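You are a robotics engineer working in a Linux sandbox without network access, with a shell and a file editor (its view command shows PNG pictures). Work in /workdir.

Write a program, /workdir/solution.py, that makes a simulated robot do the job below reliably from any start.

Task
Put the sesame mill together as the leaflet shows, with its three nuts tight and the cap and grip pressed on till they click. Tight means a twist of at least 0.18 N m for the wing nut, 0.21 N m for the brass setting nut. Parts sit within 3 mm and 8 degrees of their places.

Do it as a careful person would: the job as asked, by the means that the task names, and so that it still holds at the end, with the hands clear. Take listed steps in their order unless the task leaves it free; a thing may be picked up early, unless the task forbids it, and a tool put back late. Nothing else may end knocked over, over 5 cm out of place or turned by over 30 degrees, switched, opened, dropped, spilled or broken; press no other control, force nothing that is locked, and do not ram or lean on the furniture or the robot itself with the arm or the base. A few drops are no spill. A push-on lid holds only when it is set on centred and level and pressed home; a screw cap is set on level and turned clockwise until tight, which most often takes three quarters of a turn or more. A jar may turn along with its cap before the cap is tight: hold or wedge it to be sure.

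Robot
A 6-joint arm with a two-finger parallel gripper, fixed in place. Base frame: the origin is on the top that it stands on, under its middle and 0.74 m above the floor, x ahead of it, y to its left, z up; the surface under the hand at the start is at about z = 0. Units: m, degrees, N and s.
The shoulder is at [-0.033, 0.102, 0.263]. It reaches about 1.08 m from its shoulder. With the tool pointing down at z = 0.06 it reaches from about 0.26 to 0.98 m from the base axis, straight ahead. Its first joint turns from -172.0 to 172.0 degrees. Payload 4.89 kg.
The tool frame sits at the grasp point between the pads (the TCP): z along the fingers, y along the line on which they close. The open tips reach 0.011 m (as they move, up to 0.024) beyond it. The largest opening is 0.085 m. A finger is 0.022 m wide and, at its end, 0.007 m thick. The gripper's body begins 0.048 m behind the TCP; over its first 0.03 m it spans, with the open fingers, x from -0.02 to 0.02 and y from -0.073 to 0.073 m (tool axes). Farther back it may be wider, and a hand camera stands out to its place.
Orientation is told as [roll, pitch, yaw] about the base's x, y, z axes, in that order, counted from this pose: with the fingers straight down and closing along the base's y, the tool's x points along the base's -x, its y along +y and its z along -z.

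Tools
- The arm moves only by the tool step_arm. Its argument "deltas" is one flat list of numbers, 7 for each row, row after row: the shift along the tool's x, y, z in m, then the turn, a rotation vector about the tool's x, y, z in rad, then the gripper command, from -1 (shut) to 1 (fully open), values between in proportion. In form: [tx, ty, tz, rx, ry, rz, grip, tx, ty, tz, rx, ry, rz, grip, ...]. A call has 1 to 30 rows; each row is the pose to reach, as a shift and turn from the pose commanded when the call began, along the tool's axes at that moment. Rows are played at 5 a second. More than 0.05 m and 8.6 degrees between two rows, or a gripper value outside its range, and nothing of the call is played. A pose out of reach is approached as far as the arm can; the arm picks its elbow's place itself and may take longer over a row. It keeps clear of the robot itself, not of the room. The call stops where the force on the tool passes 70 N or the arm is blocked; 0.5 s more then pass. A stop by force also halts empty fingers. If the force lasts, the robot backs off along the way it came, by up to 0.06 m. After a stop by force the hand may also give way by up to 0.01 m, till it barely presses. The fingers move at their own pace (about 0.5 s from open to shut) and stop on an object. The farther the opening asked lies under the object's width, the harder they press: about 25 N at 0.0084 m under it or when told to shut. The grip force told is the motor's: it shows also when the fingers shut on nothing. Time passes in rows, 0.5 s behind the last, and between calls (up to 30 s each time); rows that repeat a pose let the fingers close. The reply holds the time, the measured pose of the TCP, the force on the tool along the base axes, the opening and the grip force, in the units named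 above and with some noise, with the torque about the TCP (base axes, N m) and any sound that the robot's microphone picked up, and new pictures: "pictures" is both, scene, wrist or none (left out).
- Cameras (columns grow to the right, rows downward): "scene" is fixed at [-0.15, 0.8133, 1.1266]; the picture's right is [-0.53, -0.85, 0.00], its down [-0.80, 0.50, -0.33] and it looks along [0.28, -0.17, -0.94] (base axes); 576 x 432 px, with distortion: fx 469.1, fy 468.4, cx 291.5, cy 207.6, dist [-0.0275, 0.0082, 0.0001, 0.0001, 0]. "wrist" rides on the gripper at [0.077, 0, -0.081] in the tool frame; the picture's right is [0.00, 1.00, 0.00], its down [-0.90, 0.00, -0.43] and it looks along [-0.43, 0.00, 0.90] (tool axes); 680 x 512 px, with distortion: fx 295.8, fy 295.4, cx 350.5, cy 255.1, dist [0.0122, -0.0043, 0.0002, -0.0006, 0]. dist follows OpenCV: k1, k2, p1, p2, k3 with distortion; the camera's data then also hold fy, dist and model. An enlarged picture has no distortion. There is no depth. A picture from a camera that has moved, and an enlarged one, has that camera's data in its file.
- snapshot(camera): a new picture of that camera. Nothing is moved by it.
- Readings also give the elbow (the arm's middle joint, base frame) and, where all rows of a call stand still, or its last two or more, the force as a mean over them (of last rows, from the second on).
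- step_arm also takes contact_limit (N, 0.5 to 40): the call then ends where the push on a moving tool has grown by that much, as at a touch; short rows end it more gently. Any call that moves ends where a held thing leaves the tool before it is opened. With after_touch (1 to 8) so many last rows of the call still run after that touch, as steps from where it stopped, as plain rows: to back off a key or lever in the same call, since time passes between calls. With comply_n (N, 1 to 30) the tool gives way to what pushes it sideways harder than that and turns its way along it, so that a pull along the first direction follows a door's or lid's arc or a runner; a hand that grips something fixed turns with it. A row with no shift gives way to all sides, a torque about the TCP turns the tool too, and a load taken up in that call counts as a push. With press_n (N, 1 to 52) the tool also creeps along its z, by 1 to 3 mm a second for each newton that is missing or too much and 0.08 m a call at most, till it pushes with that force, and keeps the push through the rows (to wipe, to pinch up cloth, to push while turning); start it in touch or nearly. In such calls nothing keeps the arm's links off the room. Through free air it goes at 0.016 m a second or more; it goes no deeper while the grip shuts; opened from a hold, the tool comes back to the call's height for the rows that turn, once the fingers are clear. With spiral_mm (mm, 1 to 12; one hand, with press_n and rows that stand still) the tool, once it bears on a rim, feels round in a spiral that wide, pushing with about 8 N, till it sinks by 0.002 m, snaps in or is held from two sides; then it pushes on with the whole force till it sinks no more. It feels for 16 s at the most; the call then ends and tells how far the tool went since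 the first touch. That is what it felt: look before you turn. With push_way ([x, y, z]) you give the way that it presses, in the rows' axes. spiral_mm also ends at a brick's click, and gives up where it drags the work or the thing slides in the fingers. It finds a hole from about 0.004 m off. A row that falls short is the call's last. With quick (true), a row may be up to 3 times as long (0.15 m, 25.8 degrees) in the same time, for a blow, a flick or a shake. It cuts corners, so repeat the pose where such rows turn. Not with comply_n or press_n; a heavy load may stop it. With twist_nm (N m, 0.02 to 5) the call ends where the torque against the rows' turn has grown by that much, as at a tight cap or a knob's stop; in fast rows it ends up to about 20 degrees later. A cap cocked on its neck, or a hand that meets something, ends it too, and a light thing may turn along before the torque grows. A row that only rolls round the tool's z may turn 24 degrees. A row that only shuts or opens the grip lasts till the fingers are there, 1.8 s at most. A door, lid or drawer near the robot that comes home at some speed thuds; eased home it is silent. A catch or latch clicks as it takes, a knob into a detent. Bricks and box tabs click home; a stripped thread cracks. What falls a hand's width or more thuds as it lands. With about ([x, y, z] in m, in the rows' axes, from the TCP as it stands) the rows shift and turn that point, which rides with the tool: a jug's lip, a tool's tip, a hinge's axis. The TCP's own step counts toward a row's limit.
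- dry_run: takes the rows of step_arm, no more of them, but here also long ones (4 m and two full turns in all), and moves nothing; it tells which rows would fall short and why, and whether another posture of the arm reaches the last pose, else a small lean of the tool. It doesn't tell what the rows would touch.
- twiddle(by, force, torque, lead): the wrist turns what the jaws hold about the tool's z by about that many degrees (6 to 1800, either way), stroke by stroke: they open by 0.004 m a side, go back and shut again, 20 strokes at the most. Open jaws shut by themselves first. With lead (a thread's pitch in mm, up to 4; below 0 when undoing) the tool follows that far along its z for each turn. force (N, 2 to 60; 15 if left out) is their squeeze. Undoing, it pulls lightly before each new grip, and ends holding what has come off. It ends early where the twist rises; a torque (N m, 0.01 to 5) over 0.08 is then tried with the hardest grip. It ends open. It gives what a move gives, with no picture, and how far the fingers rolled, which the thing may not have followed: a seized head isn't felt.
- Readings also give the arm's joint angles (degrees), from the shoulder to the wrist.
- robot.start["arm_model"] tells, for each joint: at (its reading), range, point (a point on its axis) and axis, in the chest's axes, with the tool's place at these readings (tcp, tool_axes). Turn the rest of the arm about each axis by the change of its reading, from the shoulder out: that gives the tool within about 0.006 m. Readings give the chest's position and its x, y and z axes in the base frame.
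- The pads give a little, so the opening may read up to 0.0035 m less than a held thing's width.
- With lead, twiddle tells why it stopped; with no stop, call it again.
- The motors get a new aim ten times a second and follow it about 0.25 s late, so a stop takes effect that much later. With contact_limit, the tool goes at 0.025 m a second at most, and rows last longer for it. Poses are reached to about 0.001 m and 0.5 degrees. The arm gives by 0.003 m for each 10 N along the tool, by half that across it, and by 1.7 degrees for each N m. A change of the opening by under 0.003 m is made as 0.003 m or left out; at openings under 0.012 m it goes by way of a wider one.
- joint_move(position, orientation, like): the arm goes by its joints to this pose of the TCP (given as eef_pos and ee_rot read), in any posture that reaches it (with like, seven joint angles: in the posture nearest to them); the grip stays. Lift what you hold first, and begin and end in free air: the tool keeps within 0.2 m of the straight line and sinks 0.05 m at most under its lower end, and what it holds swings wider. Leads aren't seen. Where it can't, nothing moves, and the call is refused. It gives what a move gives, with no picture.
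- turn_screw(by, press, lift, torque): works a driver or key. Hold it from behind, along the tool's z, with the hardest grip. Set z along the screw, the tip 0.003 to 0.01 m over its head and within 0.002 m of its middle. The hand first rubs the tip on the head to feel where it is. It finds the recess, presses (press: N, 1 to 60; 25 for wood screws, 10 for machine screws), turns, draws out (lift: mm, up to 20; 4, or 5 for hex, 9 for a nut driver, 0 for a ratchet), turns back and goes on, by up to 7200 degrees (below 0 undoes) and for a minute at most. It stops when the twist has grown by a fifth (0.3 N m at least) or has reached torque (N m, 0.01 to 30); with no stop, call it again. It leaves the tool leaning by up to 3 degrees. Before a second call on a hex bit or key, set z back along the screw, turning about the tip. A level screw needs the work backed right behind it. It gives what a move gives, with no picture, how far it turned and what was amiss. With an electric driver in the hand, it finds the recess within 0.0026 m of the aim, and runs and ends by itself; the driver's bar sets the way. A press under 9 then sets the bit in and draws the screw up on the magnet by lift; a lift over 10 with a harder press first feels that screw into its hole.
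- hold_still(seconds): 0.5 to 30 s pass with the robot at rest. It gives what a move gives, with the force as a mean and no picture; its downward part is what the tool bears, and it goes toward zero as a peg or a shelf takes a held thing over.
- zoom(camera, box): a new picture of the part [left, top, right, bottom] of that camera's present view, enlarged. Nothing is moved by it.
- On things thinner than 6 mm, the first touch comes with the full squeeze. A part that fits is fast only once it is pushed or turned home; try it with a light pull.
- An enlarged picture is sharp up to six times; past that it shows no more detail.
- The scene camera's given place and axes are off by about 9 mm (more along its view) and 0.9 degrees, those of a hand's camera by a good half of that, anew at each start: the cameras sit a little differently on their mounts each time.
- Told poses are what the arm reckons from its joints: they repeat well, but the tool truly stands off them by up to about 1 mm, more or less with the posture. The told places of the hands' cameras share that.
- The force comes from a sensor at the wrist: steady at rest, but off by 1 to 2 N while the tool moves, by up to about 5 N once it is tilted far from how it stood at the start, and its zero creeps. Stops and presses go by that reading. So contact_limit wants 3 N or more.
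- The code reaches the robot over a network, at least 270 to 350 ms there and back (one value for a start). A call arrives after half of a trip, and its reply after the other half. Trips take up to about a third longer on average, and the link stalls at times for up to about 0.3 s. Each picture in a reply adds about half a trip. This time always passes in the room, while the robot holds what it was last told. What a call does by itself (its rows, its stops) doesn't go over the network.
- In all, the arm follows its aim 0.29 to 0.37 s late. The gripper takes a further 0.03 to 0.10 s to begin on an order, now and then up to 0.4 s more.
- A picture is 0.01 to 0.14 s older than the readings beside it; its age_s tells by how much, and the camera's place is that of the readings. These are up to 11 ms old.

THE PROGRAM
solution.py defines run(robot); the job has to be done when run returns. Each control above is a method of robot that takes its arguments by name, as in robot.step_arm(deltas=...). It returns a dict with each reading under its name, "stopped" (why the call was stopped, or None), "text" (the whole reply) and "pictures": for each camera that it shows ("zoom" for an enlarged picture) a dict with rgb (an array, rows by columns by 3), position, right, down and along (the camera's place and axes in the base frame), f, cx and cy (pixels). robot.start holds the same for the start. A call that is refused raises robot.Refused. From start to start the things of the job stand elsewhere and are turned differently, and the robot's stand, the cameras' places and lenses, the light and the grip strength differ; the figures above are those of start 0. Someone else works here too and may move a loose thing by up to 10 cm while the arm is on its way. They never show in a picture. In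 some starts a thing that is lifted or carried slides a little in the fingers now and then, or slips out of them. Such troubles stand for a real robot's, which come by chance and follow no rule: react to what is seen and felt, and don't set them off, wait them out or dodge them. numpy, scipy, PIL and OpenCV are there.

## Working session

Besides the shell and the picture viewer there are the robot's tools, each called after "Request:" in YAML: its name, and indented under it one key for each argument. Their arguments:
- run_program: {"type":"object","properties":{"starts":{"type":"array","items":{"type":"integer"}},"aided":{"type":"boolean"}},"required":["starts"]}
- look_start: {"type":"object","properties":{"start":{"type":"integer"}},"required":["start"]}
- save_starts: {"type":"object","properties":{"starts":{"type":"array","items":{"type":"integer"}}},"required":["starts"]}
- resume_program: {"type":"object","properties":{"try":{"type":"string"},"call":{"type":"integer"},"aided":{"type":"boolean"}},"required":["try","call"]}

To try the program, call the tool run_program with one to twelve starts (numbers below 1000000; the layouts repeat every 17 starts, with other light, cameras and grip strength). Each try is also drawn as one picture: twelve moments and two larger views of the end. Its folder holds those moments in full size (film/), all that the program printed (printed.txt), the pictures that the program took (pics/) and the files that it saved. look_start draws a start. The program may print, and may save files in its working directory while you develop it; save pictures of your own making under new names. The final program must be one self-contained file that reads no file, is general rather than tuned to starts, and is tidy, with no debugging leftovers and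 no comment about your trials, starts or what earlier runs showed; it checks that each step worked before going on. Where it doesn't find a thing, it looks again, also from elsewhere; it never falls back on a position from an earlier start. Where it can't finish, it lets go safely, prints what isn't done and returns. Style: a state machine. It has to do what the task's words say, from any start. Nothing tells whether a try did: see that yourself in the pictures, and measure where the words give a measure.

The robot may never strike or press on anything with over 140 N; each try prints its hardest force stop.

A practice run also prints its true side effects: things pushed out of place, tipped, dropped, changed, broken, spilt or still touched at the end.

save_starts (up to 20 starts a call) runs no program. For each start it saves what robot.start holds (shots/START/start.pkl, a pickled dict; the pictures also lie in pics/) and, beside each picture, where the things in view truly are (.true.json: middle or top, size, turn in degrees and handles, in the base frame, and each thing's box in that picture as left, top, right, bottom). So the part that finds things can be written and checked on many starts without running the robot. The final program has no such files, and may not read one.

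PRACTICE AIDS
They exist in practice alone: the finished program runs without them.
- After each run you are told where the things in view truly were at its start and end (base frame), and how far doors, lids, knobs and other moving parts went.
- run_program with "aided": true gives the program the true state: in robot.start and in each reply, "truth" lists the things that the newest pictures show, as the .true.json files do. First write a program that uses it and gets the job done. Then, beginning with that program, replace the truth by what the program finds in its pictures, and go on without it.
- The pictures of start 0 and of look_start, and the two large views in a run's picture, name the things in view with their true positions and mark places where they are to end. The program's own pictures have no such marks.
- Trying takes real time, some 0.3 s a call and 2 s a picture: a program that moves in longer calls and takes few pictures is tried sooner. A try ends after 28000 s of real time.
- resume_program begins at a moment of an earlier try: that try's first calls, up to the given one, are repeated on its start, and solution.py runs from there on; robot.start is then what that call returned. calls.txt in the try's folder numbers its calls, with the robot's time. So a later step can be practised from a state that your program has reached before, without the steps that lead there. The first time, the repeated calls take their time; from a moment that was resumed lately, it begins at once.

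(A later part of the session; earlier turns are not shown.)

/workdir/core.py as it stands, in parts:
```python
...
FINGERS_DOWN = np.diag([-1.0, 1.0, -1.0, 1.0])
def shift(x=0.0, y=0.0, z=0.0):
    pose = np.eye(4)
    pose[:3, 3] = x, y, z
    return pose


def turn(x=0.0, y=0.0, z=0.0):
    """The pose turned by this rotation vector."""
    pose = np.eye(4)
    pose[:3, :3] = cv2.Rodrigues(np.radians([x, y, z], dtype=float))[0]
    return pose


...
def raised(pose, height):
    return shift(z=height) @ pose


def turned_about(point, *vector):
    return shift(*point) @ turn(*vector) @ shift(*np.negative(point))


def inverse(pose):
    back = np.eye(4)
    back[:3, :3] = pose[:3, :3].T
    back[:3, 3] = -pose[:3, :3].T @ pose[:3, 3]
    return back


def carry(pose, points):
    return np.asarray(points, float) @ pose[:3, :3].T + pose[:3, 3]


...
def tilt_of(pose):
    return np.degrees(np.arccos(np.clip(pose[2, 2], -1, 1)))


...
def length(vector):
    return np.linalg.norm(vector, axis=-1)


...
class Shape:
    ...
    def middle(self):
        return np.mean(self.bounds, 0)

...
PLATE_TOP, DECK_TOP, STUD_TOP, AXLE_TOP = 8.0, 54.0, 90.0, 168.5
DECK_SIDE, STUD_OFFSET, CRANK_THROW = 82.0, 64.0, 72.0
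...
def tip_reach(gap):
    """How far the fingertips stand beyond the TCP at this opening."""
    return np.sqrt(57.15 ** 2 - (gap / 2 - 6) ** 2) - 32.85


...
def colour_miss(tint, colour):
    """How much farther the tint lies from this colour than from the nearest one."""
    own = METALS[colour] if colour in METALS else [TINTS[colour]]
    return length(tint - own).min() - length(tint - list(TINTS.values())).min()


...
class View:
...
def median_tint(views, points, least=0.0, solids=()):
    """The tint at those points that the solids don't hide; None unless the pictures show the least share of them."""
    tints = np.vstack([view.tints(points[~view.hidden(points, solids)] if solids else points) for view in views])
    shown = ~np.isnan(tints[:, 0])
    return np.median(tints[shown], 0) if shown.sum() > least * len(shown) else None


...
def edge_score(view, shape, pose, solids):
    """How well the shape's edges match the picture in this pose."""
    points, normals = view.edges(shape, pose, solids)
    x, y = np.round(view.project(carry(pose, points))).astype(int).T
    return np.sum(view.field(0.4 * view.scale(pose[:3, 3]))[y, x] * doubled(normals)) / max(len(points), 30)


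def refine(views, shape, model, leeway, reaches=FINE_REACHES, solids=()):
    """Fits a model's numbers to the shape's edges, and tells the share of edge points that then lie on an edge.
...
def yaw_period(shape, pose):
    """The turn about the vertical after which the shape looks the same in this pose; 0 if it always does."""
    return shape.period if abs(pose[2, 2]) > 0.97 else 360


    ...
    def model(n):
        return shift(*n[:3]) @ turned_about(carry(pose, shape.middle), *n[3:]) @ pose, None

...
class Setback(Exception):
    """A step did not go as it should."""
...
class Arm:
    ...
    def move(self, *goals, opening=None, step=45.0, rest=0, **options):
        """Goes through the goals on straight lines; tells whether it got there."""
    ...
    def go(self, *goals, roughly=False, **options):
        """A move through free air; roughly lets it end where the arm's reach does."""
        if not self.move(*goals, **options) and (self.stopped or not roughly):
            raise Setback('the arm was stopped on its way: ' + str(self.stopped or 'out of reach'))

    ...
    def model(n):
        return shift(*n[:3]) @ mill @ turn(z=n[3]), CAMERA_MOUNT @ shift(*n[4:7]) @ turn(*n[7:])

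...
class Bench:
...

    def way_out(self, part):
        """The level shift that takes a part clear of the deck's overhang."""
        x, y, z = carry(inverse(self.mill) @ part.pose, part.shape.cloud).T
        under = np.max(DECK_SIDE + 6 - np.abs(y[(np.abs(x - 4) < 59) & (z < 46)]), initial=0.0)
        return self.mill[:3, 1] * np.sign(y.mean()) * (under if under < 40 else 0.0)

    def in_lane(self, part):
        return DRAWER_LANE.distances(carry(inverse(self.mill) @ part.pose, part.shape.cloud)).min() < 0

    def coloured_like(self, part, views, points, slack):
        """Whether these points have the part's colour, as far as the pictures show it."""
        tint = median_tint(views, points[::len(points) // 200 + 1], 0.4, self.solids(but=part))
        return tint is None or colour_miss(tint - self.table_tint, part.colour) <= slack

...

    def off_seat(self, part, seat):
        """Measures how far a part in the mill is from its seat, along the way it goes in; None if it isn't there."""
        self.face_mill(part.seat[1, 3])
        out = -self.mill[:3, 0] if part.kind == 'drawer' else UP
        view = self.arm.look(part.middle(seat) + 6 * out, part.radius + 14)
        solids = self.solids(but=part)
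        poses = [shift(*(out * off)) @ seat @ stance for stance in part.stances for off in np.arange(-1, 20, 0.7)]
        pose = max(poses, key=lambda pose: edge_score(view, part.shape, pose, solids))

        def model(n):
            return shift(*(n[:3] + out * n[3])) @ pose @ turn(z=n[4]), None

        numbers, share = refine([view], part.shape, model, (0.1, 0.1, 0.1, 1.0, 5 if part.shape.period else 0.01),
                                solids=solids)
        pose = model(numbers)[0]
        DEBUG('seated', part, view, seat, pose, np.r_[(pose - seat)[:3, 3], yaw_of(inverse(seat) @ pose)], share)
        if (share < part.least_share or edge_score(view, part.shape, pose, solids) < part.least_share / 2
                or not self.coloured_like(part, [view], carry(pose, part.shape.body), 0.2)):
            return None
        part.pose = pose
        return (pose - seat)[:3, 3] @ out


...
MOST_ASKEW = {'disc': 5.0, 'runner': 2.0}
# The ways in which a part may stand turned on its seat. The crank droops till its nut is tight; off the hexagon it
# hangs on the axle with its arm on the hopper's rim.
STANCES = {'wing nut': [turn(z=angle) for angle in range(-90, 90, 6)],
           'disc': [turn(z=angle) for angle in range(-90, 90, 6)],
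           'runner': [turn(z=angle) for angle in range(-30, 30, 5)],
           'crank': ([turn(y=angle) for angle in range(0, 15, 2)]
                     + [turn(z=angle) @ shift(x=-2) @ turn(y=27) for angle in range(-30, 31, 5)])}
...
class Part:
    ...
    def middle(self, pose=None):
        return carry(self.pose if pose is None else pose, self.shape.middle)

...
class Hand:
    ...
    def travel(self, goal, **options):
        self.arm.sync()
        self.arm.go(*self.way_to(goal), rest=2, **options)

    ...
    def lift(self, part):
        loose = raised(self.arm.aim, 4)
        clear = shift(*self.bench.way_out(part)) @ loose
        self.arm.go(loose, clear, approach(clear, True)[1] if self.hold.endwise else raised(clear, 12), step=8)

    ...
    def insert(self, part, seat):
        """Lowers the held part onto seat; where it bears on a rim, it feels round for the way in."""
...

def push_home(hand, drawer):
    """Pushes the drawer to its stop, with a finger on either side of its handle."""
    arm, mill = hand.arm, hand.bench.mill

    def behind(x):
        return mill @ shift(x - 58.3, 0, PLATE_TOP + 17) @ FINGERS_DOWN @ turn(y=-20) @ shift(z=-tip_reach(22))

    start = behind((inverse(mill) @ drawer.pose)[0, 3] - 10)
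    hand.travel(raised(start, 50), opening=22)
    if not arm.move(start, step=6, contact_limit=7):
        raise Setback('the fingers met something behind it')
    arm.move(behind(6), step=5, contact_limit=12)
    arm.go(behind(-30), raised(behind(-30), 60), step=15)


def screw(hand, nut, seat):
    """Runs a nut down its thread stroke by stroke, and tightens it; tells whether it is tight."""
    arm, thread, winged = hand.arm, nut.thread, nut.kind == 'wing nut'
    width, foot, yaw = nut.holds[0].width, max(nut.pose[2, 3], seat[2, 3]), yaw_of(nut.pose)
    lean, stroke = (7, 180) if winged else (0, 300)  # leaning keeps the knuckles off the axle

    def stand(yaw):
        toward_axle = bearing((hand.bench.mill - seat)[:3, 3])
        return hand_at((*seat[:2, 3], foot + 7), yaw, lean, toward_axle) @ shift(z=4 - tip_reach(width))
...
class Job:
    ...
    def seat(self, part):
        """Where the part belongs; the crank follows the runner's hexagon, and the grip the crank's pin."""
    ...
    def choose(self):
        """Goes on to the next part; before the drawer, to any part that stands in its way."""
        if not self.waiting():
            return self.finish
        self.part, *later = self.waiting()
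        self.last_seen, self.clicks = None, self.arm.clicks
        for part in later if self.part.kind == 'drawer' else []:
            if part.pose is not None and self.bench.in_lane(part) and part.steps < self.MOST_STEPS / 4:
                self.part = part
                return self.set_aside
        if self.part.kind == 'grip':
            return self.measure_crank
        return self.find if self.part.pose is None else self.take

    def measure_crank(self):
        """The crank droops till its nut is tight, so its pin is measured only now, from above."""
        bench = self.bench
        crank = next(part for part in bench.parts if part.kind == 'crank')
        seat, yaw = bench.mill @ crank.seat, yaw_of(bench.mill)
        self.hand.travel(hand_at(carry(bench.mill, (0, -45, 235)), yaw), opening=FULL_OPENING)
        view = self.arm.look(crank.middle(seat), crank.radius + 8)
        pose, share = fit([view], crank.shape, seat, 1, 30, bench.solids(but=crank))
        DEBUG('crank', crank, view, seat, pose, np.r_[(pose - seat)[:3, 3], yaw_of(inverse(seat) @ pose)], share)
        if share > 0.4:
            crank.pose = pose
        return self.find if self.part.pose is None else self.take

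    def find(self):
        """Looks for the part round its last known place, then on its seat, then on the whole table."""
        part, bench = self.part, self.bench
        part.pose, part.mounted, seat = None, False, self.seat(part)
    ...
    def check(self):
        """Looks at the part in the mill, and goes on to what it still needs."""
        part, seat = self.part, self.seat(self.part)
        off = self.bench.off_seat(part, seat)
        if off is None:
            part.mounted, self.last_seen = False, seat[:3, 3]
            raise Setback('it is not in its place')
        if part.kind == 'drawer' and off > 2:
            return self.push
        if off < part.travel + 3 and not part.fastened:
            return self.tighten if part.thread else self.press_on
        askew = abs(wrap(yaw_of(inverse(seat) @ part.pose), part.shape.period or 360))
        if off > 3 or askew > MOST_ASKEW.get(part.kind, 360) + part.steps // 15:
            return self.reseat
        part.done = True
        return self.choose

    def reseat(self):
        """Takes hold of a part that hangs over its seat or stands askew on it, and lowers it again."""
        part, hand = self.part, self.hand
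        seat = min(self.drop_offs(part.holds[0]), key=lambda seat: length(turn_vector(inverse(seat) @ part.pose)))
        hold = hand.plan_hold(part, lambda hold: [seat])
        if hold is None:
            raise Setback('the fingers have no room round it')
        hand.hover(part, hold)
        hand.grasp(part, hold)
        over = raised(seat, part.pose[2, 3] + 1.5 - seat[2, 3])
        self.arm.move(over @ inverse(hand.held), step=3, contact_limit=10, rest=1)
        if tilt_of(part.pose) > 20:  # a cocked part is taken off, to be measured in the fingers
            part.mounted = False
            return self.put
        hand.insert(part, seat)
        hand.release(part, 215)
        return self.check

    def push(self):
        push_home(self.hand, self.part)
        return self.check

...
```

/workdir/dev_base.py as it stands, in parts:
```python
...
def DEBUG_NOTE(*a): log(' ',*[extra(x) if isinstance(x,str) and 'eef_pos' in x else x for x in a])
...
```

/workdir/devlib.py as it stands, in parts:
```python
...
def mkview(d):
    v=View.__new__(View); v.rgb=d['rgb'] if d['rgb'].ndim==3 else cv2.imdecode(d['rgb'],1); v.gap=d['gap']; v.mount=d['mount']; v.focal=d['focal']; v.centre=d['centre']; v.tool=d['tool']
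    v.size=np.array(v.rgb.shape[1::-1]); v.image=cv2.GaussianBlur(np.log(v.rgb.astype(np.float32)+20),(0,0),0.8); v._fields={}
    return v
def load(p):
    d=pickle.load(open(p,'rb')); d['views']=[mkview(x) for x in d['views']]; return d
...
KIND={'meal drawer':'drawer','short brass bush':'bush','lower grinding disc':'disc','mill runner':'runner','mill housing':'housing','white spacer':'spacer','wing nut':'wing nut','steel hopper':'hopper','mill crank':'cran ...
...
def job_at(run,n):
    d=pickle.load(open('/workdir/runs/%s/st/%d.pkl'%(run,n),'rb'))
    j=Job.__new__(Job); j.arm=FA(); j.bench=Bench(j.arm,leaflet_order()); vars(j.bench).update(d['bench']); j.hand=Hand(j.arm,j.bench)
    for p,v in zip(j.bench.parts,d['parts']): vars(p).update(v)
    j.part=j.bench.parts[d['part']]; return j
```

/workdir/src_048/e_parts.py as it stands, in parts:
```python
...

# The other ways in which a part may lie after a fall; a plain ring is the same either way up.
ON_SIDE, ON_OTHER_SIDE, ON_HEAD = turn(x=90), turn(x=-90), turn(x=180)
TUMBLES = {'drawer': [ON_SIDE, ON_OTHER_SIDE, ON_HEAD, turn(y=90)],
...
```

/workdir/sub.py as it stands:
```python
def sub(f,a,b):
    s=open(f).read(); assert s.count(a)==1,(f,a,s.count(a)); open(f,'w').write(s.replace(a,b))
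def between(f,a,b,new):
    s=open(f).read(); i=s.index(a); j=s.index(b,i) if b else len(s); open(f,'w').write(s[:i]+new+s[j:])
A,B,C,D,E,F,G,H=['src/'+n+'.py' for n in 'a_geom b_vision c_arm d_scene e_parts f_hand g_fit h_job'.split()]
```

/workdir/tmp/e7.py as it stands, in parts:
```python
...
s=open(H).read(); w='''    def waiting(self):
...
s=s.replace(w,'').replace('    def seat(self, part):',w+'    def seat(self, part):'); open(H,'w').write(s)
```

```bash
cd /workdir; python3 - <<'E'
import cv2,numpy as np
R='/workdir/runs/048_start'
ims=[cv2.imread(R+n) for n in ('15/d577_seated_hopper.jpg','17/d424_seated_hopper.jpg','12/d601_seated_collar.jpg','20/d452_seated_hopper.jpg')]
ims=[cv2.resize(i,(600,450)) for i in ims]
cv2.imwrite('/workdir/tmp/v.png',np.vstack([np.hstack(ims[:2]),np.hstack(ims[2:])]))
E
sed -n '/^def hopper_shape/,/^def crank_shape/p;/^def housing_shape/,/^def wing/p' src/a_geom.py; cat tmp/q.py; cat devlib.py
```

```text
def housing_shape():
    """Its ears lie along x."""
    shape = Shape(2.5, 180).lathe([(35, 0), (35, 31)], bore=[(30, 26), (18, 26.1)])
    shape.lathe([(22, 31), (22, 44)], bore=18).ring(21.8, 43.9).ring(18.2, 43.9).ring(34.8, 30.8)
    for side in (-1, 1):
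        shape.block(35 * side, 75 * side, -11, 11, 0, 8).ring(3.8, 7.8, at=(STUD_OFFSET * side, 0))
        shape.line((74.8 * side, -5, 7.8), (74.8 * side, 5, 7.8))
        for edge in (-10.8, 10.8):
            shape.line((37 * side, edge, 7.8), (68 * side, edge, 7.8))
    for side, edge in product((-1, 1), (-10.8, 10.8)):
        shape.whole.line((37 * side, edge, 0.2), (68 * side, edge, 0.2))
    return shape


def wing_nut_shape():
def hopper_shape():
    shape = Shape(3.0).lathe([(25.5, 0), (25.5, 12), (45, 32)], bore=[(22.7, 12), (42, 32)], silhouette=False)
    return shape.ring(45, 32).ring(42, 32).ring(22.7, 12)


def crank_shape():
import sys,glob,time; sys.path.insert(0,'/workdir')
from devlib import *
core.DEBUG=lambda tag,part,view,b,a,n,share: print('   ',np.round(n,2),'share %.2f'%share,'score %.2f'%edge_score(view,part.shape,a,J.bench.solids(but=part)),np.round(part.middle(a),1),'tilt %.0f yaw %.0f'%(tilt_of(a),yaw_of(a)),end='')
for f in sorted(glob.glob('runs/045*/d*_seated_crank.pkl')):
    run=f.split('/')[1]; n=int(f.split('/')[2][1:].split('_')[0]); d=pickle.load(open(f,'rb'))
    sts=sorted(int(x.split('/')[-1][:-4]) for x in glob.glob('runs/%s/st/*.pkl'%run)); s=max(x for x in sts if x<n)
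    if n>700 and run[-1] in '0239' and not run.endswith('10'): continue
    J=job_at(run,s); v=mkview(d['view']); J.arm.look=lambda *a:v; J.bench.face_mill=lambda s:None; p=J.part
    t=time.time(); print(run,n,end=''); off=J.bench.off_seat(p,J.seat(p))
    print(' off',off and round(off,1),[(np.round(np.multiply(x['centre'],1000)),x['tilt'],x['yaw']) for x in d['truth'] if x['name']=='mill crank'],'%.1fs'%(time.time()-t))
    if off and off>3:
        seat=J.seat(p); h=J.hand.plan_hold(p,lambda h:[seat]); print('      hold',h and (h.width,h.cost,(p.pose@h.tool)[:3,2],h.tool[:3,3]))
import pickle, numpy as np, cv2
from core import *
import core
np.set_printoptions(suppress=True,precision=2,linewidth=160)
def mkview(d):
    v=View.__new__(View); v.rgb=d['rgb'] if d['rgb'].ndim==3 else cv2.imdecode(d['rgb'],1); v.gap=d['gap']; v.mount=d['mount']; v.focal=d['focal']; v.centre=d['centre']; v.tool=d['tool']
    v.size=np.array(v.rgb.shape[1::-1]); v.image=cv2.GaussianBlur(np.log(v.rgb.astype(np.float32)+20),(0,0),0.8); v._fields={}
    return v
def load(p):
    d=pickle.load(open(p,'rb')); d['views']=[mkview(x) for x in d['views']]; return d
def draw(view,items,solids=(),s=1):
    im=cv2.resize(view.rgb[...,::-1],None,fx=s,fy=s,interpolation=cv2.INTER_CUBIC).copy()
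    for sh,po in items:
        p,n=view.edges(sh,po,solids)
        for q in view.project(carry(po,p)):
            cv2.circle(im,(int(round((q[0]+.5)*s-.5)),int(round((q[1]+.5)*s-.5))),1,(255,0,255),-1)
    return im
KIND={'meal drawer':'drawer','short brass bush':'bush','lower grinding disc':'disc','mill runner':'runner','mill housing':'housing','white spacer':'spacer','wing nut':'wing nut','steel hopper':'hopper','mill crank':'crank','blue collar':'collar','brass setting nut':'nut','axle cap':'cap','crank grip':'grip'}
def true_pose(t):
    k=KIND[t['name']]; c=np.array(t['centre'])*1000; p=upright(c[0],c[1],0,t['yaw'])
    if k=='drawer': p=p@turn(z=90)@shift(x=12)
    if k=='crank': p=p@shift(x=-34.3)
    return k,p
def crop(view,c,r,items=(),solids=(),size=300):
    q=view.project(c); h=r*view.scale(c); s=size/(2*h)
    A=np.array([[s,0,size/2-s*q[0]],[0,s,size/2-s*q[1]]])
    im=cv2.warpAffine(view.rgb[...,::-1].copy(),A,(size,size),flags=cv2.INTER_CUBIC)
    for sh,po in items:
        p,n=view.edges(sh,po,solids)
        for u in view.project(carry(po,p)):
            u=A@(*u,1); cv2.circle(im,(int(round(u[0])),int(round(u[1]))),1,(255,0,255),-1)
    return im
class FA:
    aim=hand_at((250,400,300),0)
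    def can_go(s,*a): return True
def job_at(run,n):
    d=pickle.load(open('/workdir/runs/%s/st/%d.pkl'%(run,n),'rb'))
    j=Job.__new__(Job); j.arm=FA(); j.bench=Bench(j.arm,leaflet_order()); vars(j.bench).update(d['bench']); j.hand=Hand(j.arm,j.bench)
    for p,v in zip(j.bench.parts,d['parts']): vars(p).update(v)
    j.part=j.bench.parts[d['part']]; return j
```

View /workdir/tmp/v.png

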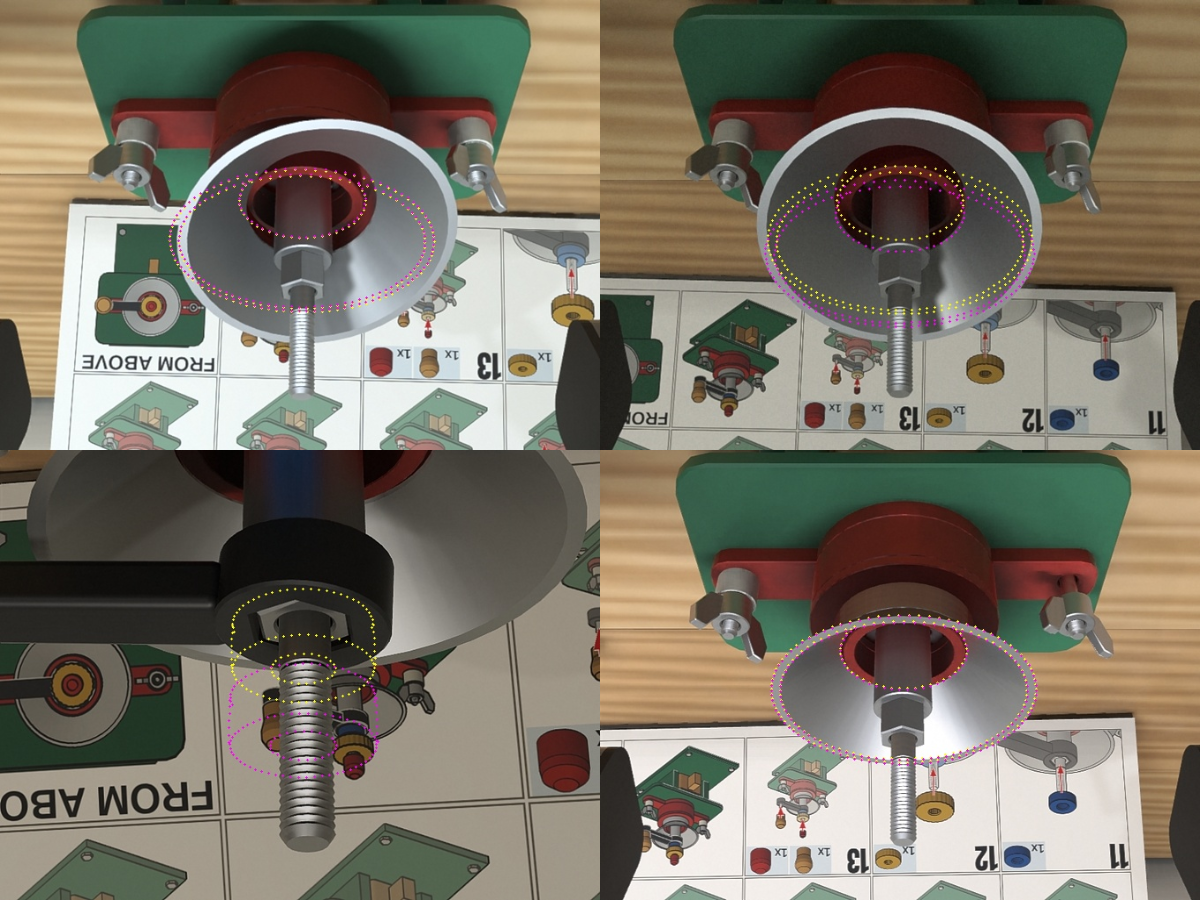

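```bash
cd /workdir; python3 - <<'E'
from sub import *
between(G,'def push_home','def screw','''def push_home(hand, drawer):
    """Pushes the drawer to its stop, with a finger on either side of its handle."""
    arm, mill = hand.arm, hand.bench.mill

    def behind(x):
        return mill @ shift(x - 58.3, 0, PLATE_TOP + 17) @ FINGERS_DOWN @ turn(y=-20) @ shift(z=-tip_reach(22))

    start = behind((inverse(mill) @ drawer.pose)[0, 3] - 10)
    hand.travel(raised(start, 50), opening=22)
    if not arm.move(start, step=6, contact_limit=7):
        raise Setback('the fingers met something behind it')
    arm.move(behind(6), step=5, contact_limit=12)
    back = behind(min((arm.aim - behind(0))[:3, 3] @ mill[:3, 0] - 8, -30))
    arm.go(back, raised(back, 60), step=15)


''')
between(D,'    def way_out','    def in_lane','''    def way_out(self, part):
        """The level shift that takes a part clear of the deck: to the side, or else along the drawer's slot."""
        x, y, z = carry(inverse(self.mill) @ part.pose, part.shape.cloud).T
        depths = np.array([59 - np.abs(x - 4), DECK_SIDE + 6 - np.abs(y)])
        along, aside = depths[:, (depths.min(0) > 0) & (z < 46)].max(1, initial=0.0)
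        if aside < 40:
            return self.mill[:3, 1] * np.sign(y.mean()) * aside
        return self.mill[:3, 0] * np.sign(x.mean() - 4) * along

''')
sub(D,'''            return shift(*(n[:3] + out * n[3])) @ pose @ turn(z=n[4]), None

        numbers, share = refine([view], part.shape, model, (0.1, 0.1, 0.1, 1.0, 5 if part.shape.period else 0.01),
                                solids=solids)
        pose = model(numbers)[0]
''','''            return shift(*(n[:3] + out * n[3])) @ turned_about(seat[:3, 3], 0, 0, n[4]) @ pose, None

        leeway = 0.1, 0.1, 0.1, 1.0, 5 if yaw_period(part.shape, pose) else 0.01
        numbers, share = refine([view], part.shape, model, leeway, solids=solids)
        pose = model(numbers)[0]
''')
sub(D,'''                or not self.coloured_like(part, [view], carry(pose, part.shape.body), 0.2)):
            return None
''','''                or not self.coloured_like(part, [view], carry(pose, part.shape.body), 0.2)
                or part.kind == 'drawer' and not self.plate_shows(view, pose)):
            return None
''')
sub(D,'''    def off_seat(self''','''    def plate_shows(self, view, drawer):
        """Whether the plate is seen beside the handle of a drawer in this pose; its rear wall looks like its front."""
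        tint = median_tint([view], carry(drawer, list(product(range(-70, -55, 3), (-20, -16, 16, 20), [0]))))
        return tint is not None and colour_miss(tint - self.table_tint, 'green') == 0

    def off_seat(self''')
sub(E,'''# The ways in which a part may stand turned on its seat. The crank droops till its nut is tight; off the hexagon it
# hangs on the axle with its arm on the hopper's rim.
''','''# The ways in which a part may stand turned on its seat. The hopper may sit cocked on the housing's neck. The crank
# droops till its nut is tight; off the hexagon it hangs on the axle with its arm on the hopper's rim.
''')
sub(E,'''           'crank': ([turn(y=angle)''','''           'hopper': [turn()] + [turn(z=angle) @ shift(x=7) @ turn(y=20) for angle in range(0, 360, 15)],
           'crank': ([turn(y=angle)''')
sub(H,'''        over = raised(seat, part.pose[2, 3] + 1.5 - seat[2, 3])
        self.arm.move(over @ inverse(hand.held), step=3, contact_limit=10, rest=1)
        if tilt_of(part.pose) > 20:  # a cocked part is taken off, to be measured in the fingers
''','''        cocked = tilt_of(part.pose) > 17
        over = raised(seat, part.pose[2, 3] + (8 if cocked else 1.5) - seat[2, 3])
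        self.arm.move(over @ inverse(hand.held), step=3, contact_limit=10, rest=1)
        if cocked:  # it is taken off, to be measured in the fingers
''')
sub(H,'''        if self.part.kind == 'grip':
            return self.measure_crank
        return self.find if self.part.pose is None else self.take
''','''        return {'wing nut': self.check_spacer, 'grip': self.measure_crank}.get(self.part.kind, self.fetch)

    def check_spacer(self):
        """A wing nut goes on only while its spacer is on the stud."""
        spacer = next(part for part in self.bench.parts
                      if part.kind == 'spacer' and part.seat[1, 3] == self.part.seat[1, 3])
        if self.bench.off_seat(spacer, self.seat(spacer)) is None:
            self.part, self.last_seen = spacer, spacer.middle()
            spacer.mounted = spacer.done = False
            raise Setback('it is no longer on its stud')
        return self.fetch
''')
sub(H,'''            crank.pose = pose
        return self.find if self.part.pose is None else self.take
''','''            crank.pose = pose
        return self.fetch

    def fetch(self):
        return self.find if self.part.pose is None else self.take
''')
sub(F,'loose = raised(self.arm.aim, 4)','loose = raised(self.arm.aim, 3.5)')
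E
cat src/[a-h]_*.py > core.py; grep -n "^def DEBUG\|DEBUG *=" core.py | head; sed -n '/^def turned_about/,/^$/p;/^def yaw_period/,/^$/p' core.py
cat > t58.py <<'E'
import sys,glob,time; sys.path.insert(0,'/workdir')
from devlib import *
INFO=[None]
def dbg(tag,part,view,b,a,n,share): INFO[0]=(share,tilt_of(a),a)
core.DEBUG=dbg
kind=sys.argv[1]; name=[k for k,v in KIND.items() if v==kind][0]
for f in sorted(glob.glob('runs/0%s*/d*_seated_%s.pkl'%(sys.argv[2],kind.replace(' ','')))):
    run=f.split('/')[1]; n=int(f.split('/')[2][1:].split('_')[0]); d=pickle.load(open(f,'rb'))
    sts=sorted(int(x.split('/')[-1][:-4]) for x in glob.glob('runs/%s/st/*.pkl'%run)); s=max([x for x in sts if x<n],default=None)
    if s is None: continue
    J=job_at(run,s); v=mkview(d['view']); J.arm.look=lambda *a:v; J.bench.face_mill=lambda s:None; p=J.part
    if p.kind!=kind: continue
    t=time.time(); off=J.bench.off_seat(p,J.seat(p)); t=time.time()-t
    ex=''
    if kind=='drawer':
        ex=median_tint([v], carry(INFO[0][2], list(product(range(-70, -55, 3), (-20, -16, 16, 20), [0])))); ex=ex if ex is None else ex-J.bench.table_tint
    print(run,n,'off',off and round(off,1),'was %.1f/%.2f'%(length(d['numbers'][:3]),d['share']),'share %.2f tilt %.0f'%INFO[0][:2],ex,[(np.round(carry(inverse(J.bench.mill),np.multiply(x['centre'],1000))),x['tilt']) for x in d['truth'] if x['name']==name],'%.1fs'%t)
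E
OMP_NUM_THREADS=1 python3 t58.py drawer '[34]' > tmp/dr.txt 2>&1 & OMP_NUM_THREADS=1 timeout 550 python3 t58.py hopper '4' > tmp/ho.txt 2>&1; wait; wc -l tmp/dr.txt tmp/ho.txt; cut -c1-150 tmp/dr.txt | awk 'NR%4==0 || /None/' ; cut -c1-150 tmp/ho.txt
```

```text
def turned_about(point, *vector):
    return shift(*point) @ turn(*vector) @ shift(*np.negative(point))

def yaw_period(shape, pose):
    """The turn about the vertical after which the shape looks the same in this pose; 0 if it always does."""
    return shape.period if abs(pose[2, 2]) > 0.97 else 360

   64 tmp/dr.txt
   36 tmp/ho.txt
  100 total
030_start31 59 off 1.4 was 1.4/0.66 share 0.67 tilt 0 [-0.63  0.03] [(array([-12.,   1.,  25.]), 0)] 0.8s
030_start35 60 off 1.4 was 1.4/0.65 share 0.64 tilt 0 [-0.65  0.03] [(array([-11.,   1.,  25.]), 0)] 0.8s
030_start5 60 off 1.8 was 1.8/0.44 share 0.44 tilt 0 [-0.63  0.03] [(array([-12.,  -0.,  25.]), 0)] 0.8s
034_start103 76 off 1.8 was 1.8/0.57 share 0.57 tilt 0 [-0.62  0.04] [(array([-12.,  -0.,  25.]), 0)] 0.8s
034_start113 59 off 1.2 was 1.2/0.55 share 0.55 tilt 0 [-0.65  0.04] [(array([-12.,  -1.,  25.]), 0)] 0.8s
034_start117 78 off -1.0 was 1.0/0.65 share 0.64 tilt 0 [-0.61  0.05] [(array([-12.,  -1.,  25.]), 0)] 0.8s
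039_start12 411 off None was 18.3/0.31 share 0.31 tilt 0 [-0.75 -0.02] [(array([ -36., -212.,   31.]), 46)] 0.8s
041_start129 61 off 1.0 was 1.0/0.58 share 0.58 tilt 0 [-0.65  0.03] [(array([-11.,   1.,  25.]), 0)] 0.8s
045_start10 75 off None was 17.8/0.55 share 0.55 tilt 0 [-0.75 -0.02] [(array([-360.,  180.,   17.]), 0)] 0.9s
045_start10 142 off None was 17.8/0.45 share 0.43 tilt 0 [-0.77 -0.02] [(array([-360.,  180.,   17.]), 0)] 0.8s
045_start10 209 off None was 18.0/0.47 share 0.48 tilt 0 [-0.73 -0.02] [(array([-360.,  180.,   17.]), 0)] 0.8s
045_start2 59 off -1.9 was 1.9/0.68 share 0.68 tilt 0 [-0.61  0.04] [(array([-11.,  -0.,  25.]), 0)] 0.9s
045_start6 81 off 1.2 was 1.2/0.58 share 0.57 tilt 0 [-0.64  0.03] [(array([-10.,   1.,  25.]), 0)] 0.8s
045_start7 75 off None was 18.4/0.42 share 0.42 tilt 0 [-0.72 -0.01] [(array([-303.,  213.,   26.]), 90)] 0.8s
045_start9 111 off 1.8 was 1.8/0.54 share 0.54 tilt 0 [-0.63  0.04] [(array([-11.,   0.,  25.]), 0)] 0.8s
048_start14 75 off None was 18.5/0.29 share 0.29 tilt 0 [-0.74 -0.02] [(array([-839., -299., -723.]), 0)] 0.8s
048_start14 142 off None was 18.6/0.22 share 0.28 tilt 0 [-0.73 -0.01] [(array([-839., -299., -723.]), 0)] 0.8s
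048_start14 208 off None was 18.4/0.27 share 0.27 tilt 0 [-0.73 -0.01] [(array([-839., -299., -723.]), 0)] 0.8s
048_start14 274 off None was 18.5/0.23 share 0.26 tilt 0 [-0.72 -0.02] [(array([-839., -299., -723.]), 0)] 0.8s
048_start14 340 off None was 18.1/0.24 share 0.28 tilt 0 [-0.73 -0.01] [(array([-839., -299., -723.]), 0)] 0.8s
048_start14 400 off None was 18.1/0.23 share 0.28 tilt 0 [-0.72 -0.03] [(array([-839., -299., -723.]), 0)] 0.8s
048_start14 468 off None was 18.2/0.31 share 0.31 tilt 0 [-0.73 -0.01] [(array([-839., -299., -723.]), 0)] 0.8s
048_start14 534 off None was 18.3/0.22 share 0.24 tilt 0 [-0.72 -0.01] [(array([-839., -299., -723.]), 0)] 0.8s
048_start14 600 off None was 18.4/0.25 share 0.26 tilt 0 [-0.73 -0.01] [(array([-839., -299., -723.]), 0)] 0.7s
048_start14 666 off None was 18.2/0.25 share 0.26 tilt 0 [-0.72 -0.02] [(array([-839., -299., -723.]), 0)] 0.8s
048_start14 726 off None was 18.5/0.35 share 0.37 tilt 0 [-0.74 -0.02] [(array([-839., -299., -723.]), 0)] 0.8s
048_start17 59 off 1.5 was 1.5/0.67 share 0.66 tilt 0 [-0.64  0.03] [(array([-11.,   1.,  25.]), 0)] 0.8s
048_start25 84 off None was 1.6/0.58 share 0.58 tilt 0 [ 0.13 -0.15] [(array([-109.,    2.,   25.]), 0)] 0.8s
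045_start0 505 off 0.2 was 0.2/0.87 share 0.87 tilt 0  [(array([  2.,  -1., 102.]), 0)] 10.6s
045_start10 759 off 0.2 was 0.4/0.91 share 0.91 tilt 0  [(array([ -0.,  -0., 102.]), 0)] 11.1s
045_start11 621 off None was 19.9/0.27 share 0.29 tilt 20  [(array([125.,  -4.,  16.]), 180)] 11.7s
045_start11 692 off 0.6 was 0.6/0.81 share 0.81 tilt 0  [(array([ -1.,   1., 102.]), 0)] 11.3s
045_start2 605 off None was 0.1/0.21 share 0.27 tilt 20  [(array([ 52., 142.,  16.]), 0)] 11.1s
045_start2 631 off 0.5 was 0.6/0.90 share 0.90 tilt 0  [(array([ -0.,  -0., 102.]), 0)] 11.3s
045_start3 562 off None was 0.4/0.27 share 0.32 tilt 20  [] 11.7s
045_start3 671 off 0.4 was 0.6/0.82 share 0.82 tilt 0  [(array([ -2.,   0., 102.]), 0)] 11.6s
045_start5 385 off 0.3 was 0.4/0.85 share 0.85 tilt 0  [(array([ -1.,   1., 102.]), 0)] 11.9s
045_start7 901 off 0.4 was 0.5/0.90 share 0.90 tilt 0  [(array([  1.,   1., 102.]), 0)] 11.7s
045_start8 532 off 0.6 was 1.1/0.92 share 0.92 tilt 0  [(array([  0.,   1., 102.]), 0)] 10.9s
045_start9 549 off None was 19.4/0.29 share 0.32 tilt 20  [(array([134., 191.,  16.]), 0)] 10.9s
045_start9 575 off 0.1 was 0.5/0.90 share 0.90 tilt 0  [(array([  1.,  -1., 102.]), 0)] 11.6s
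048_start12 524 off 0.3 was 0.3/0.91 share 0.91 tilt 0  [(array([  1.,   1., 102.]), 0)] 10.8s
048_start13 578 off -0.1 was 0.2/0.87 share 0.87 tilt 0  [(array([  0.,   0., 102.]), 0)] 10.3s
048_start15 577 off 9.2 was 0.6/0.12 share 0.87 tilt 20  [(array([-11.,   4., 110.]), 20)] 11.0s
048_start15 628 off 9.2 was 0.7/0.10 share 0.88 tilt 20  [(array([-11.,   4., 110.]), 20)] 12.1s
048_start15 695 off 9.2 was 0.7/0.12 share 0.82 tilt 20  [(array([-11.,   4., 110.]), 20)] 12.2s
048_start15 762 off 9.1 was 0.9/0.11 share 0.81 tilt 20  [(array([-11.,   4., 110.]), 20)] 11.1s
048_start15 828 off 9.0 was 7.1/0.15 share 0.87 tilt 20  [(array([-11.,   4., 110.]), 20)] 9.7s
048_start15 894 off 9.1 was 1.0/0.10 share 0.84 tilt 20  [(array([-11.,   4., 110.]), 20)] 9.6s
048_start16 503 off 0.0 was 0.6/0.77 share 0.77 tilt 0  [(array([  0.,  -1., 102.]), 0)] 9.3s
048_start17 1050 off 8.9 was 5.4/0.21 share 0.76 tilt 20  [(array([-13.,   0., 110.]), 20)] 10.1s
048_start17 424 off 9.1 was 5.5/0.23 share 0.76 tilt 20  [(array([-13.,   0., 110.]), 20)] 11.9s
048_start17 518 off 8.9 was 5.8/0.22 share 0.74 tilt 20  [(array([-13.,   0., 110.]), 20)] 10.3s
048_start17 585 off 8.8 was 5.7/0.19 share 0.75 tilt 20  [(array([-13.,   0., 110.]), 20)] 9.4s
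048_start17 651 off 9.1 was 5.8/0.24 share 0.78 tilt 20  [(array([-13.,   0., 110.]), 20)] 10.6s
048_start17 717 off 9.0 was 5.7/0.22 share 0.77 tilt 20  [(array([-13.,   0., 110.]), 20)] 11.1s
048_start17 784 off 8.8 was 5.6/0.22 share 0.76 tilt 20  [(array([-13.,   0., 110.]), 20)] 10.8s
048_start17 851 off 8.9 was 5.5/0.23 share 0.77 tilt 20  [(array([-13.,   0., 110.]), 20)] 12.4s
048_start17 918 off 8.9 was 5.5/0.22 share 0.74 tilt 20  [(array([-13.,   0., 110.]), 20)] 12.5s
048_start17 984 off 8.9 was 5.3/0.20 share 0.75 tilt 20  [(array([-13.,   0., 110.]), 20)] 12.4s
048_start18 452 off 0.3 was 0.3/0.73 share 0.73 tilt 0  [(array([  0.,   1., 102.]), 0)] 12.3s
048_start20 452 off 0.7 was 0.7/0.92 share 0.92 tilt 0  [(array([ -1.,   0., 102.]), 0)] 12.3s
048_start25 634 off None was 0.2/0.29 share 0.29 tilt 20  [(array([-261.,  150.,   16.]), 0)] 12.6s
048_start25 815 off 0.2 was 0.2/0.91 share 0.91 tilt 0  [(array([ -0.,   0., 102.]), 0)] 11.8s
```

```bash
cd /workdir; grep -v None tmp/dr.txt | awk '{print $4}' | sort -n | tr '\n' ' '; echo; grep -v None tmp/dr.txt | awk '{print $8}' | sort -n | tr '\n' ' '; echo; grep -h "seated drawer" runs/0[34]*/log.txt | awk '$0!~/true/ || /\] t0/' | grep -c . ; for d in runs/03[04]_* runs/045_* runs/048_*; do grep -A1 "step_arm {'deltas': [0-9]*, 'contact_limit': 12}" $d/replies.txt | grep time | head -2 | sed -E 's/\| (joint angles|elbow|chest position|chest axes|joints allow|torque|ee_rot|gripper_force|mean force|finger_gap)[^|]*//g' | cut -c1-140 | sed "s|^|$(basename $d) |"; done | head -50; OMP_NUM_THREADS=1 timeout 500 python3 t58.py crank '4[57]' | cut -c1-120 | grep -v "tilt [0-9] \|tilt 1[0-4] "
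```

```text
-1.9 -1.9 -1.1 -1.0 -0.9 -0.9 0.7 0.9 1.0 1.1 1.1 1.2 1.2 1.2 1.2 1.2 1.3 1.3 1.3 1.3 1.4 1.4 1.4 1.4 1.4 1.4 1.5 1.5 1.5 1.5 1.5 1.5 1.5 1.5 1.5 1.6 1.6 1.6 1.7 1.8 1.8 1.8 1.8 1.8 1.8 1.8 2.0 
0.44 0.45 0.47 0.48 0.49 0.50 0.51 0.51 0.51 0.52 0.53 0.53 0.53 0.53 0.54 0.54 0.55 0.55 0.55 0.56 0.56 0.56 0.57 0.57 0.57 0.57 0.57 0.58 0.58 0.58 0.59 0.59 0.59 0.59 0.60 0.60 0.62 0.62 0.62 0.64 0.64 0.64 0.64 0.66 0.67 0.68 0.76 
62
030_start0    time: 212.5 | eef_pos: [0.1832, 0.6002, 0.0475] | contact_force: [-3.4, 0.1, 1.2] | stopped in row 19: the force on the tool changed by a
030_start16    time: 123.9 | eef_pos: [0.184, 0.5987, 0.0469] | contact_force: [-3.2, 1.4, 1.0] | stopped in row 19: the force on the tool changed by as
030_start30    time: 120.6 | eef_pos: [0.1842, 0.5995, 0.0476] | contact_force: [-4.8, 0.4, 0.2] | stopped in row 18: the force on the tool changed by a
030_start31    time: 124.6 | eef_pos: [0.1844, 0.6002, 0.0471] | contact_force: [-3.6, 1.0, -0.9] | stopped in row 18: the force on the tool changed by 
030_start32    time: 126.9 | eef_pos: [0.1842, 0.5999, 0.0474] | contact_force: [-3.0, -0.2, 0.5] | stopped in row 19: the force on the tool changed by 
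030_start33    time: 166.1 | eef_pos: [0.1848, 0.5986, 0.0472] | contact_force: [-4.7, 1.0, -0.1] | stopped in row 19: the force on the tool changed by 
030_start34    time: 120.7 | eef_pos: [0.1846, 0.5996, 0.0472] | contact_force: [-3.5, -0.5, -0.1] | stopped in row 18: the force on the tool changed by
030_start35    time: 123.4 | eef_pos: [0.1847, 0.5998, 0.0474] | contact_force: [-3.1, 0.6, -0.7] | stopped in row 18: the force on the tool changed by 
030_start36    time: 125.7 | eef_pos: [0.1839, 0.6003, 0.0474] | contact_force: [-5.6, -0.8, 0.1] | stopped in row 18: the force on the tool changed by 
030_start39    time: 123.2 | eef_pos: [0.1845, 0.5999, 0.0478] | contact_force: [-3.4, -0.1, -0.7] | stopped in row 18: the force on the tool changed by
030_start42    time: 119.1 | eef_pos: [0.5549, 0.2943, 0.0475] | contact_force: [-2.5, 1.2, 0.0] | stopped in row 24: the force on the tool changed by a
030_start5    time: 124.8 | eef_pos: [0.1846, 0.5991, 0.0474] | contact_force: [-3.0, 0.2, -0.3] | stopped in row 18: the force on the tool changed by 
034_start102    time: 122.7 | eef_pos: [0.1844, 0.6013, 0.0473] | contact_force: [-2.6, 0.3, -0.7] | stopped in row 18: the force on the tool changed by 
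034_start103    time: 174.7 | eef_pos: [0.1847, 0.6006, 0.0468] | contact_force: [-0.9, 0.8, 0.2] | stopped in row 22: the force on the tool changed by a
034_start105    time: 178.3 | eef_pos: [0.1843, 0.5998, 0.0471] | contact_force: [-4.8, 0.7, 0.6] | stopped in row 18: the force on the tool changed by a
034_start111    time: 166.7 | eef_pos: [0.1841, 0.5999, 0.0473] | contact_force: [-2.4, -0.2, -0.9] | stopped in row 21: the force on the tool changed by
034_start112    time: 188.1 | eef_pos: [0.1845, 0.5993, 0.0477] | contact_force: [-3.2, 1.3, 0.3] | stopped in row 24: the force on the tool changed by a
034_start113    time: 125.1 | eef_pos: [0.1848, 0.6005, 0.0475] | contact_force: [-2.3, 0.8, 0.7] | stopped in row 19: the force on the tool changed by a
034_start114    time: 126.1 | eef_pos: [0.1851, 0.6002, 0.0476] | contact_force: [-2.8, -0.4, 0.8] | stopped in row 18: the force on the tool changed by 
034_start115    time: 128.5 | eef_pos: [0.1841, 0.6003, 0.0474] | contact_force: [-3.6, 1.1, 0.1] | stopped in row 19: the force on the tool changed by a
034_start116    time: 122.3 | eef_pos: [0.1848, 0.5995, 0.0474] | contact_force: [-2.1, 0.0, -0.4] | stopped in row 18: the force on the tool changed by 
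034_start117    time: 186.4 | eef_pos: [0.1848, 0.6004, 0.0473] | contact_force: [-2.0, 0.4, -0.9] | stopped in row 18: the force on the tool changed by 
034_start118    time: 126.8 | eef_pos: [0.1842, 0.6003, 0.0475] | contact_force: [-3.0, 0.7, -0.7] | stopped in row 18: the force on the tool changed by 
034_start119    time: 123.7 | eef_pos: [0.1845, 0.5994, 0.0469] | contact_force: [-2.6, -0.2, 0.0] | stopped in row 19: the force on the tool changed by 
045_start0    time: 163.1 | eef_pos: [0.1831, 0.6002, 0.0474] | contact_force: [-3.3, -0.3, 0.6] | stopped in row 18: the force on the tool changed by 
045_start1    time: 181.3 | eef_pos: [0.1845, 0.6006, 0.0472] | contact_force: [-2.6, -0.9, 0.6] | stopped in row 18: the force on the tool changed by 
045_start10    time: 1160.0 | eef_pos: [0.1842, 0.6004, 0.0473] | contact_force: [-2.6, 0.3, 0.0] | stopped in row 19: the force on the tool changed by 
045_start11    time: 226.2 | eef_pos: [0.1852, 0.5988, 0.0478] | contact_force: [-2.8, -0.3, 0.1] | stopped in row 18: the force on the tool changed by 
045_start2    time: 122.2 | eef_pos: [0.1844, 0.6002, 0.0477] | contact_force: [-3.6, 0.1, 0.6] | stopped in row 18: the force on the tool changed by a
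045_start3    time: 277.0 | eef_pos: [0.1847, 0.6, 0.0473] | contact_force: [-3.0, -0.9, -0.9] | stopped in row 24: the force on the tool changed by as
045_start4    time: 463.0 | eef_pos: [0.1847, 0.6001, 0.0471] | contact_force: [-2.8, -1.3, -0.5] | stopped in row 18: the force on the tool changed by
045_start5    time: 124.1 | eef_pos: [0.1845, 0.5992, 0.0474] | contact_force: [-2.8, 0.4, -0.3] | stopped in row 19: the force on the tool changed by 
045_start6    time: 190.7 | eef_pos: [0.1849, 0.5984, 0.0474] | contact_force: [-3.5, 0.9, 0.4] | stopped in row 19: the force on the tool changed by a
045_start7    time: 472.0 | eef_pos: [0.1849, 0.5993, 0.0473] | contact_force: [-3.4, 0.4, 0.3] | stopped in row 19: the force on the tool changed by a
045_start8    time: 207.6 | eef_pos: [0.5546, 0.2943, 0.048] | contact_force: [-1.6, 0.7, 0.9] | stopped in row 18: the force on the tool changed by as
045_start9    time: 280.4 | eef_pos: [0.1834, 0.6011, 0.0474] | contact_force: [-3.8, 0.7, -1.3] | stopped in row 18: the force on the tool changed by 
048_start12    time: 142.5 | eef_pos: [0.1845, 0.5989, 0.0474] | contact_force: [-2.3, 0.9, -0.4] | stopped in row 19: the force on the tool changed by 
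048_start13    time: 178.9 | eef_pos: [0.1845, 0.6, 0.0475] | contact_force: [-3.1, -0.6, -0.3] | stopped in row 18: the force on the tool changed by as
048_start15    time: 237.6 | eef_pos: [0.184, 0.5993, 0.0475] | contact_force: [-4.8, -1.3, 0.2] | stopped in row 19: the force on the tool changed by a
048_start16    time: 221.0 | eef_pos: [0.1843, 0.5994, 0.0474] | contact_force: [-3.6, 1.0, 0.8] | stopped in row 19: the force on the tool changed by a
048_start17    time: 143.1 | eef_pos: [0.1843, 0.6001, 0.0474] | contact_force: [-3.0, -0.5, -1.2] | stopped in row 18: the force on the tool changed by
048_start18    time: 140.6 | eef_pos: [0.1842, 0.5989, 0.0473] | contact_force: [-3.0, 0.8, 0.1] | stopped in row 19: the force on the tool changed by a
048_start19    time: 200.4 | eef_pos: [0.1842, 0.5993, 0.0476] | contact_force: [-2.9, 0.2, -0.2] | stopped in row 18: the force on the tool changed by 
048_start20    time: 215.7 | eef_pos: [0.1846, 0.6, 0.0478] | contact_force: [-3.7, -0.4, -0.7] | stopped in row 18: the force on the tool changed by as
048_start25    time: 225.3 | eef_pos: [0.48, 0.3685, 0.0486] | contact_force: [-1.7, 0.2, 3.7] | stopped in row 4: the force on the tool changed by as m
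```

```bash
cd /workdir; python3 - <<'E'
from sub import *
sub(G,'''"""Pushes the drawer to its stop, with a finger on either side of its handle."""''','''"""Pushes the drawer till it stops, with a finger on either side of its handle; tells whether it is home."""''')
sub(G,'''    back = behind(min((arm.aim - behind(0))[:3, 3] @ mill[:3, 0] - 8, -30))
    arm.go(back, raised(back, 60), step=15)
''','''    reached = (arm.pose - behind(0))[:3, 3] @ mill[:3, 0]
    back = behind(min(reached - 8, -30))
    arm.go(back, raised(back, 60), step=15)
    DEBUG_NOTE('pushed', round(reached, 1))
    return reached > -2.5
''')
sub(H,'''        if part.kind == 'drawer' and off > 2:
''','''        if part.kind == 'drawer' and (off > 3 or not part.fastened):
''')
sub(H,'''        push_home(self.hand, self.part)
''','''        self.part.fastened = push_home(self.hand, self.part)
''')
sub(D,'''        if (share < part.least_share or edge_score(view, part.shape, pose, solids) < part.least_share / 2
''','''        least = part.least_share + 0.15 * (tilt_of(pose) > COCKED)
        if (share < least or edge_score(view, part.shape, pose, solids) < least / 2
''')
sub(H,"tilt_of(part.pose) > 17","tilt_of(part.pose) > COCKED")
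sub(E,'''
# The other ways in which a part may lie''','''COCKED = 17  # degrees of tilt from which a part counts as that

# The other ways in which a part may lie''')
E
sed -n '/^STANCES/,/^ON_SIDE/p' src/e_parts.py; cat src/[a-h]_*.py > core.py; ls runs/04[57]*/d*seated_crank.pkl | wc -l; grep -h "seated crank " runs/047*/log.txt | cut -c1-200
python3 - <<'E'
import pickle,glob,numpy as np,sys
sys.path.insert(0,'/workdir')
from devlib import *
for d in ('030_start0','045_start9','034_start103','048_start12','030_start42','045_start8','045_start11'):
    R='/workdir/runs/'+d; L=open(R+'/replies.txt').read().split('\n')
    i=[k for k,l in enumerate(L) if "'contact_limit': 12}" in l][0]; n=int(L[i].split()[0])
    pos=np.array(eval(L[i+1].split('eef_pos: ')[1].split(' |')[0]))*1000
    sts=sorted(int(x.split('/')[-1][:-4]) for x in glob.glob(R+'/st/*.pkl')); s=max(x for x in sts if x<n)
    mill=pickle.load(open(R+'/st/%d.pkl'%s,'rb'))['bench']['mill']
    b=mill @ shift(0 - 58.3, 0, PLATE_TOP + 17) @ FINGERS_DOWN @ turn(y=-20) @ shift(z=-tip_reach(22))
    print(d,(pos-b[:3,3])@mill[:3,0])
E
```

```text
STANCES = {'wing nut': [turn(z=angle) for angle in range(-90, 90, 6)],
           'disc': [turn(z=angle) for angle in range(-90, 90, 6)],
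           'runner': [turn(z=angle) for angle in range(-30, 30, 5)],
           'hopper': [turn()] + [turn(z=angle) @ shift(x=7) @ turn(y=20) for angle in range(0, 360, 15)],
           'crank': ([turn(y=angle) for angle in range(0, 15, 2)]
                     + [turn(z=angle) @ shift(x=-2) @ turn(y=27) for angle in range(-30, 31, 5)])}
COCKED = 17  # degrees of tilt from which a part counts as that

# The other ways in which a part may lie after a fall; a plain ring is the same either way up.
ON_SIDE, ON_OTHER_SIDE, ON_HEAD = turn(x=90), turn(x=-90), turn(x=180)
88
519   seated crank [ 0.1   1.87 16.65 -5.07] 0.5 | est [246.7 566.5 133.8] true [247 566 134] t27 y-94.0 z[0.101, 0.167]
520   seated crank [ 0.09  1.86 16.67 -5.15] 0.49 | est [246.7 566.5 133.8] true [247 566 134] t27 y-94.0 z[0.101, 0.167]
536   seated crank [ 0.   -0.34  0.38  0.21] 0.62 | est [249.9 565.2 132. ] true [250 565 132] t4 y-92.0 z[0.117, 0.148]
030_start0 1.0858044726380058
045_start9 0.6123913164486955
034_start103 0.07919079528609026
048_start12 1.0875345678388442
030_start42 0.6710451075609066
045_start8 0.5287498083152723
045_start11 1.0355441652793194
```

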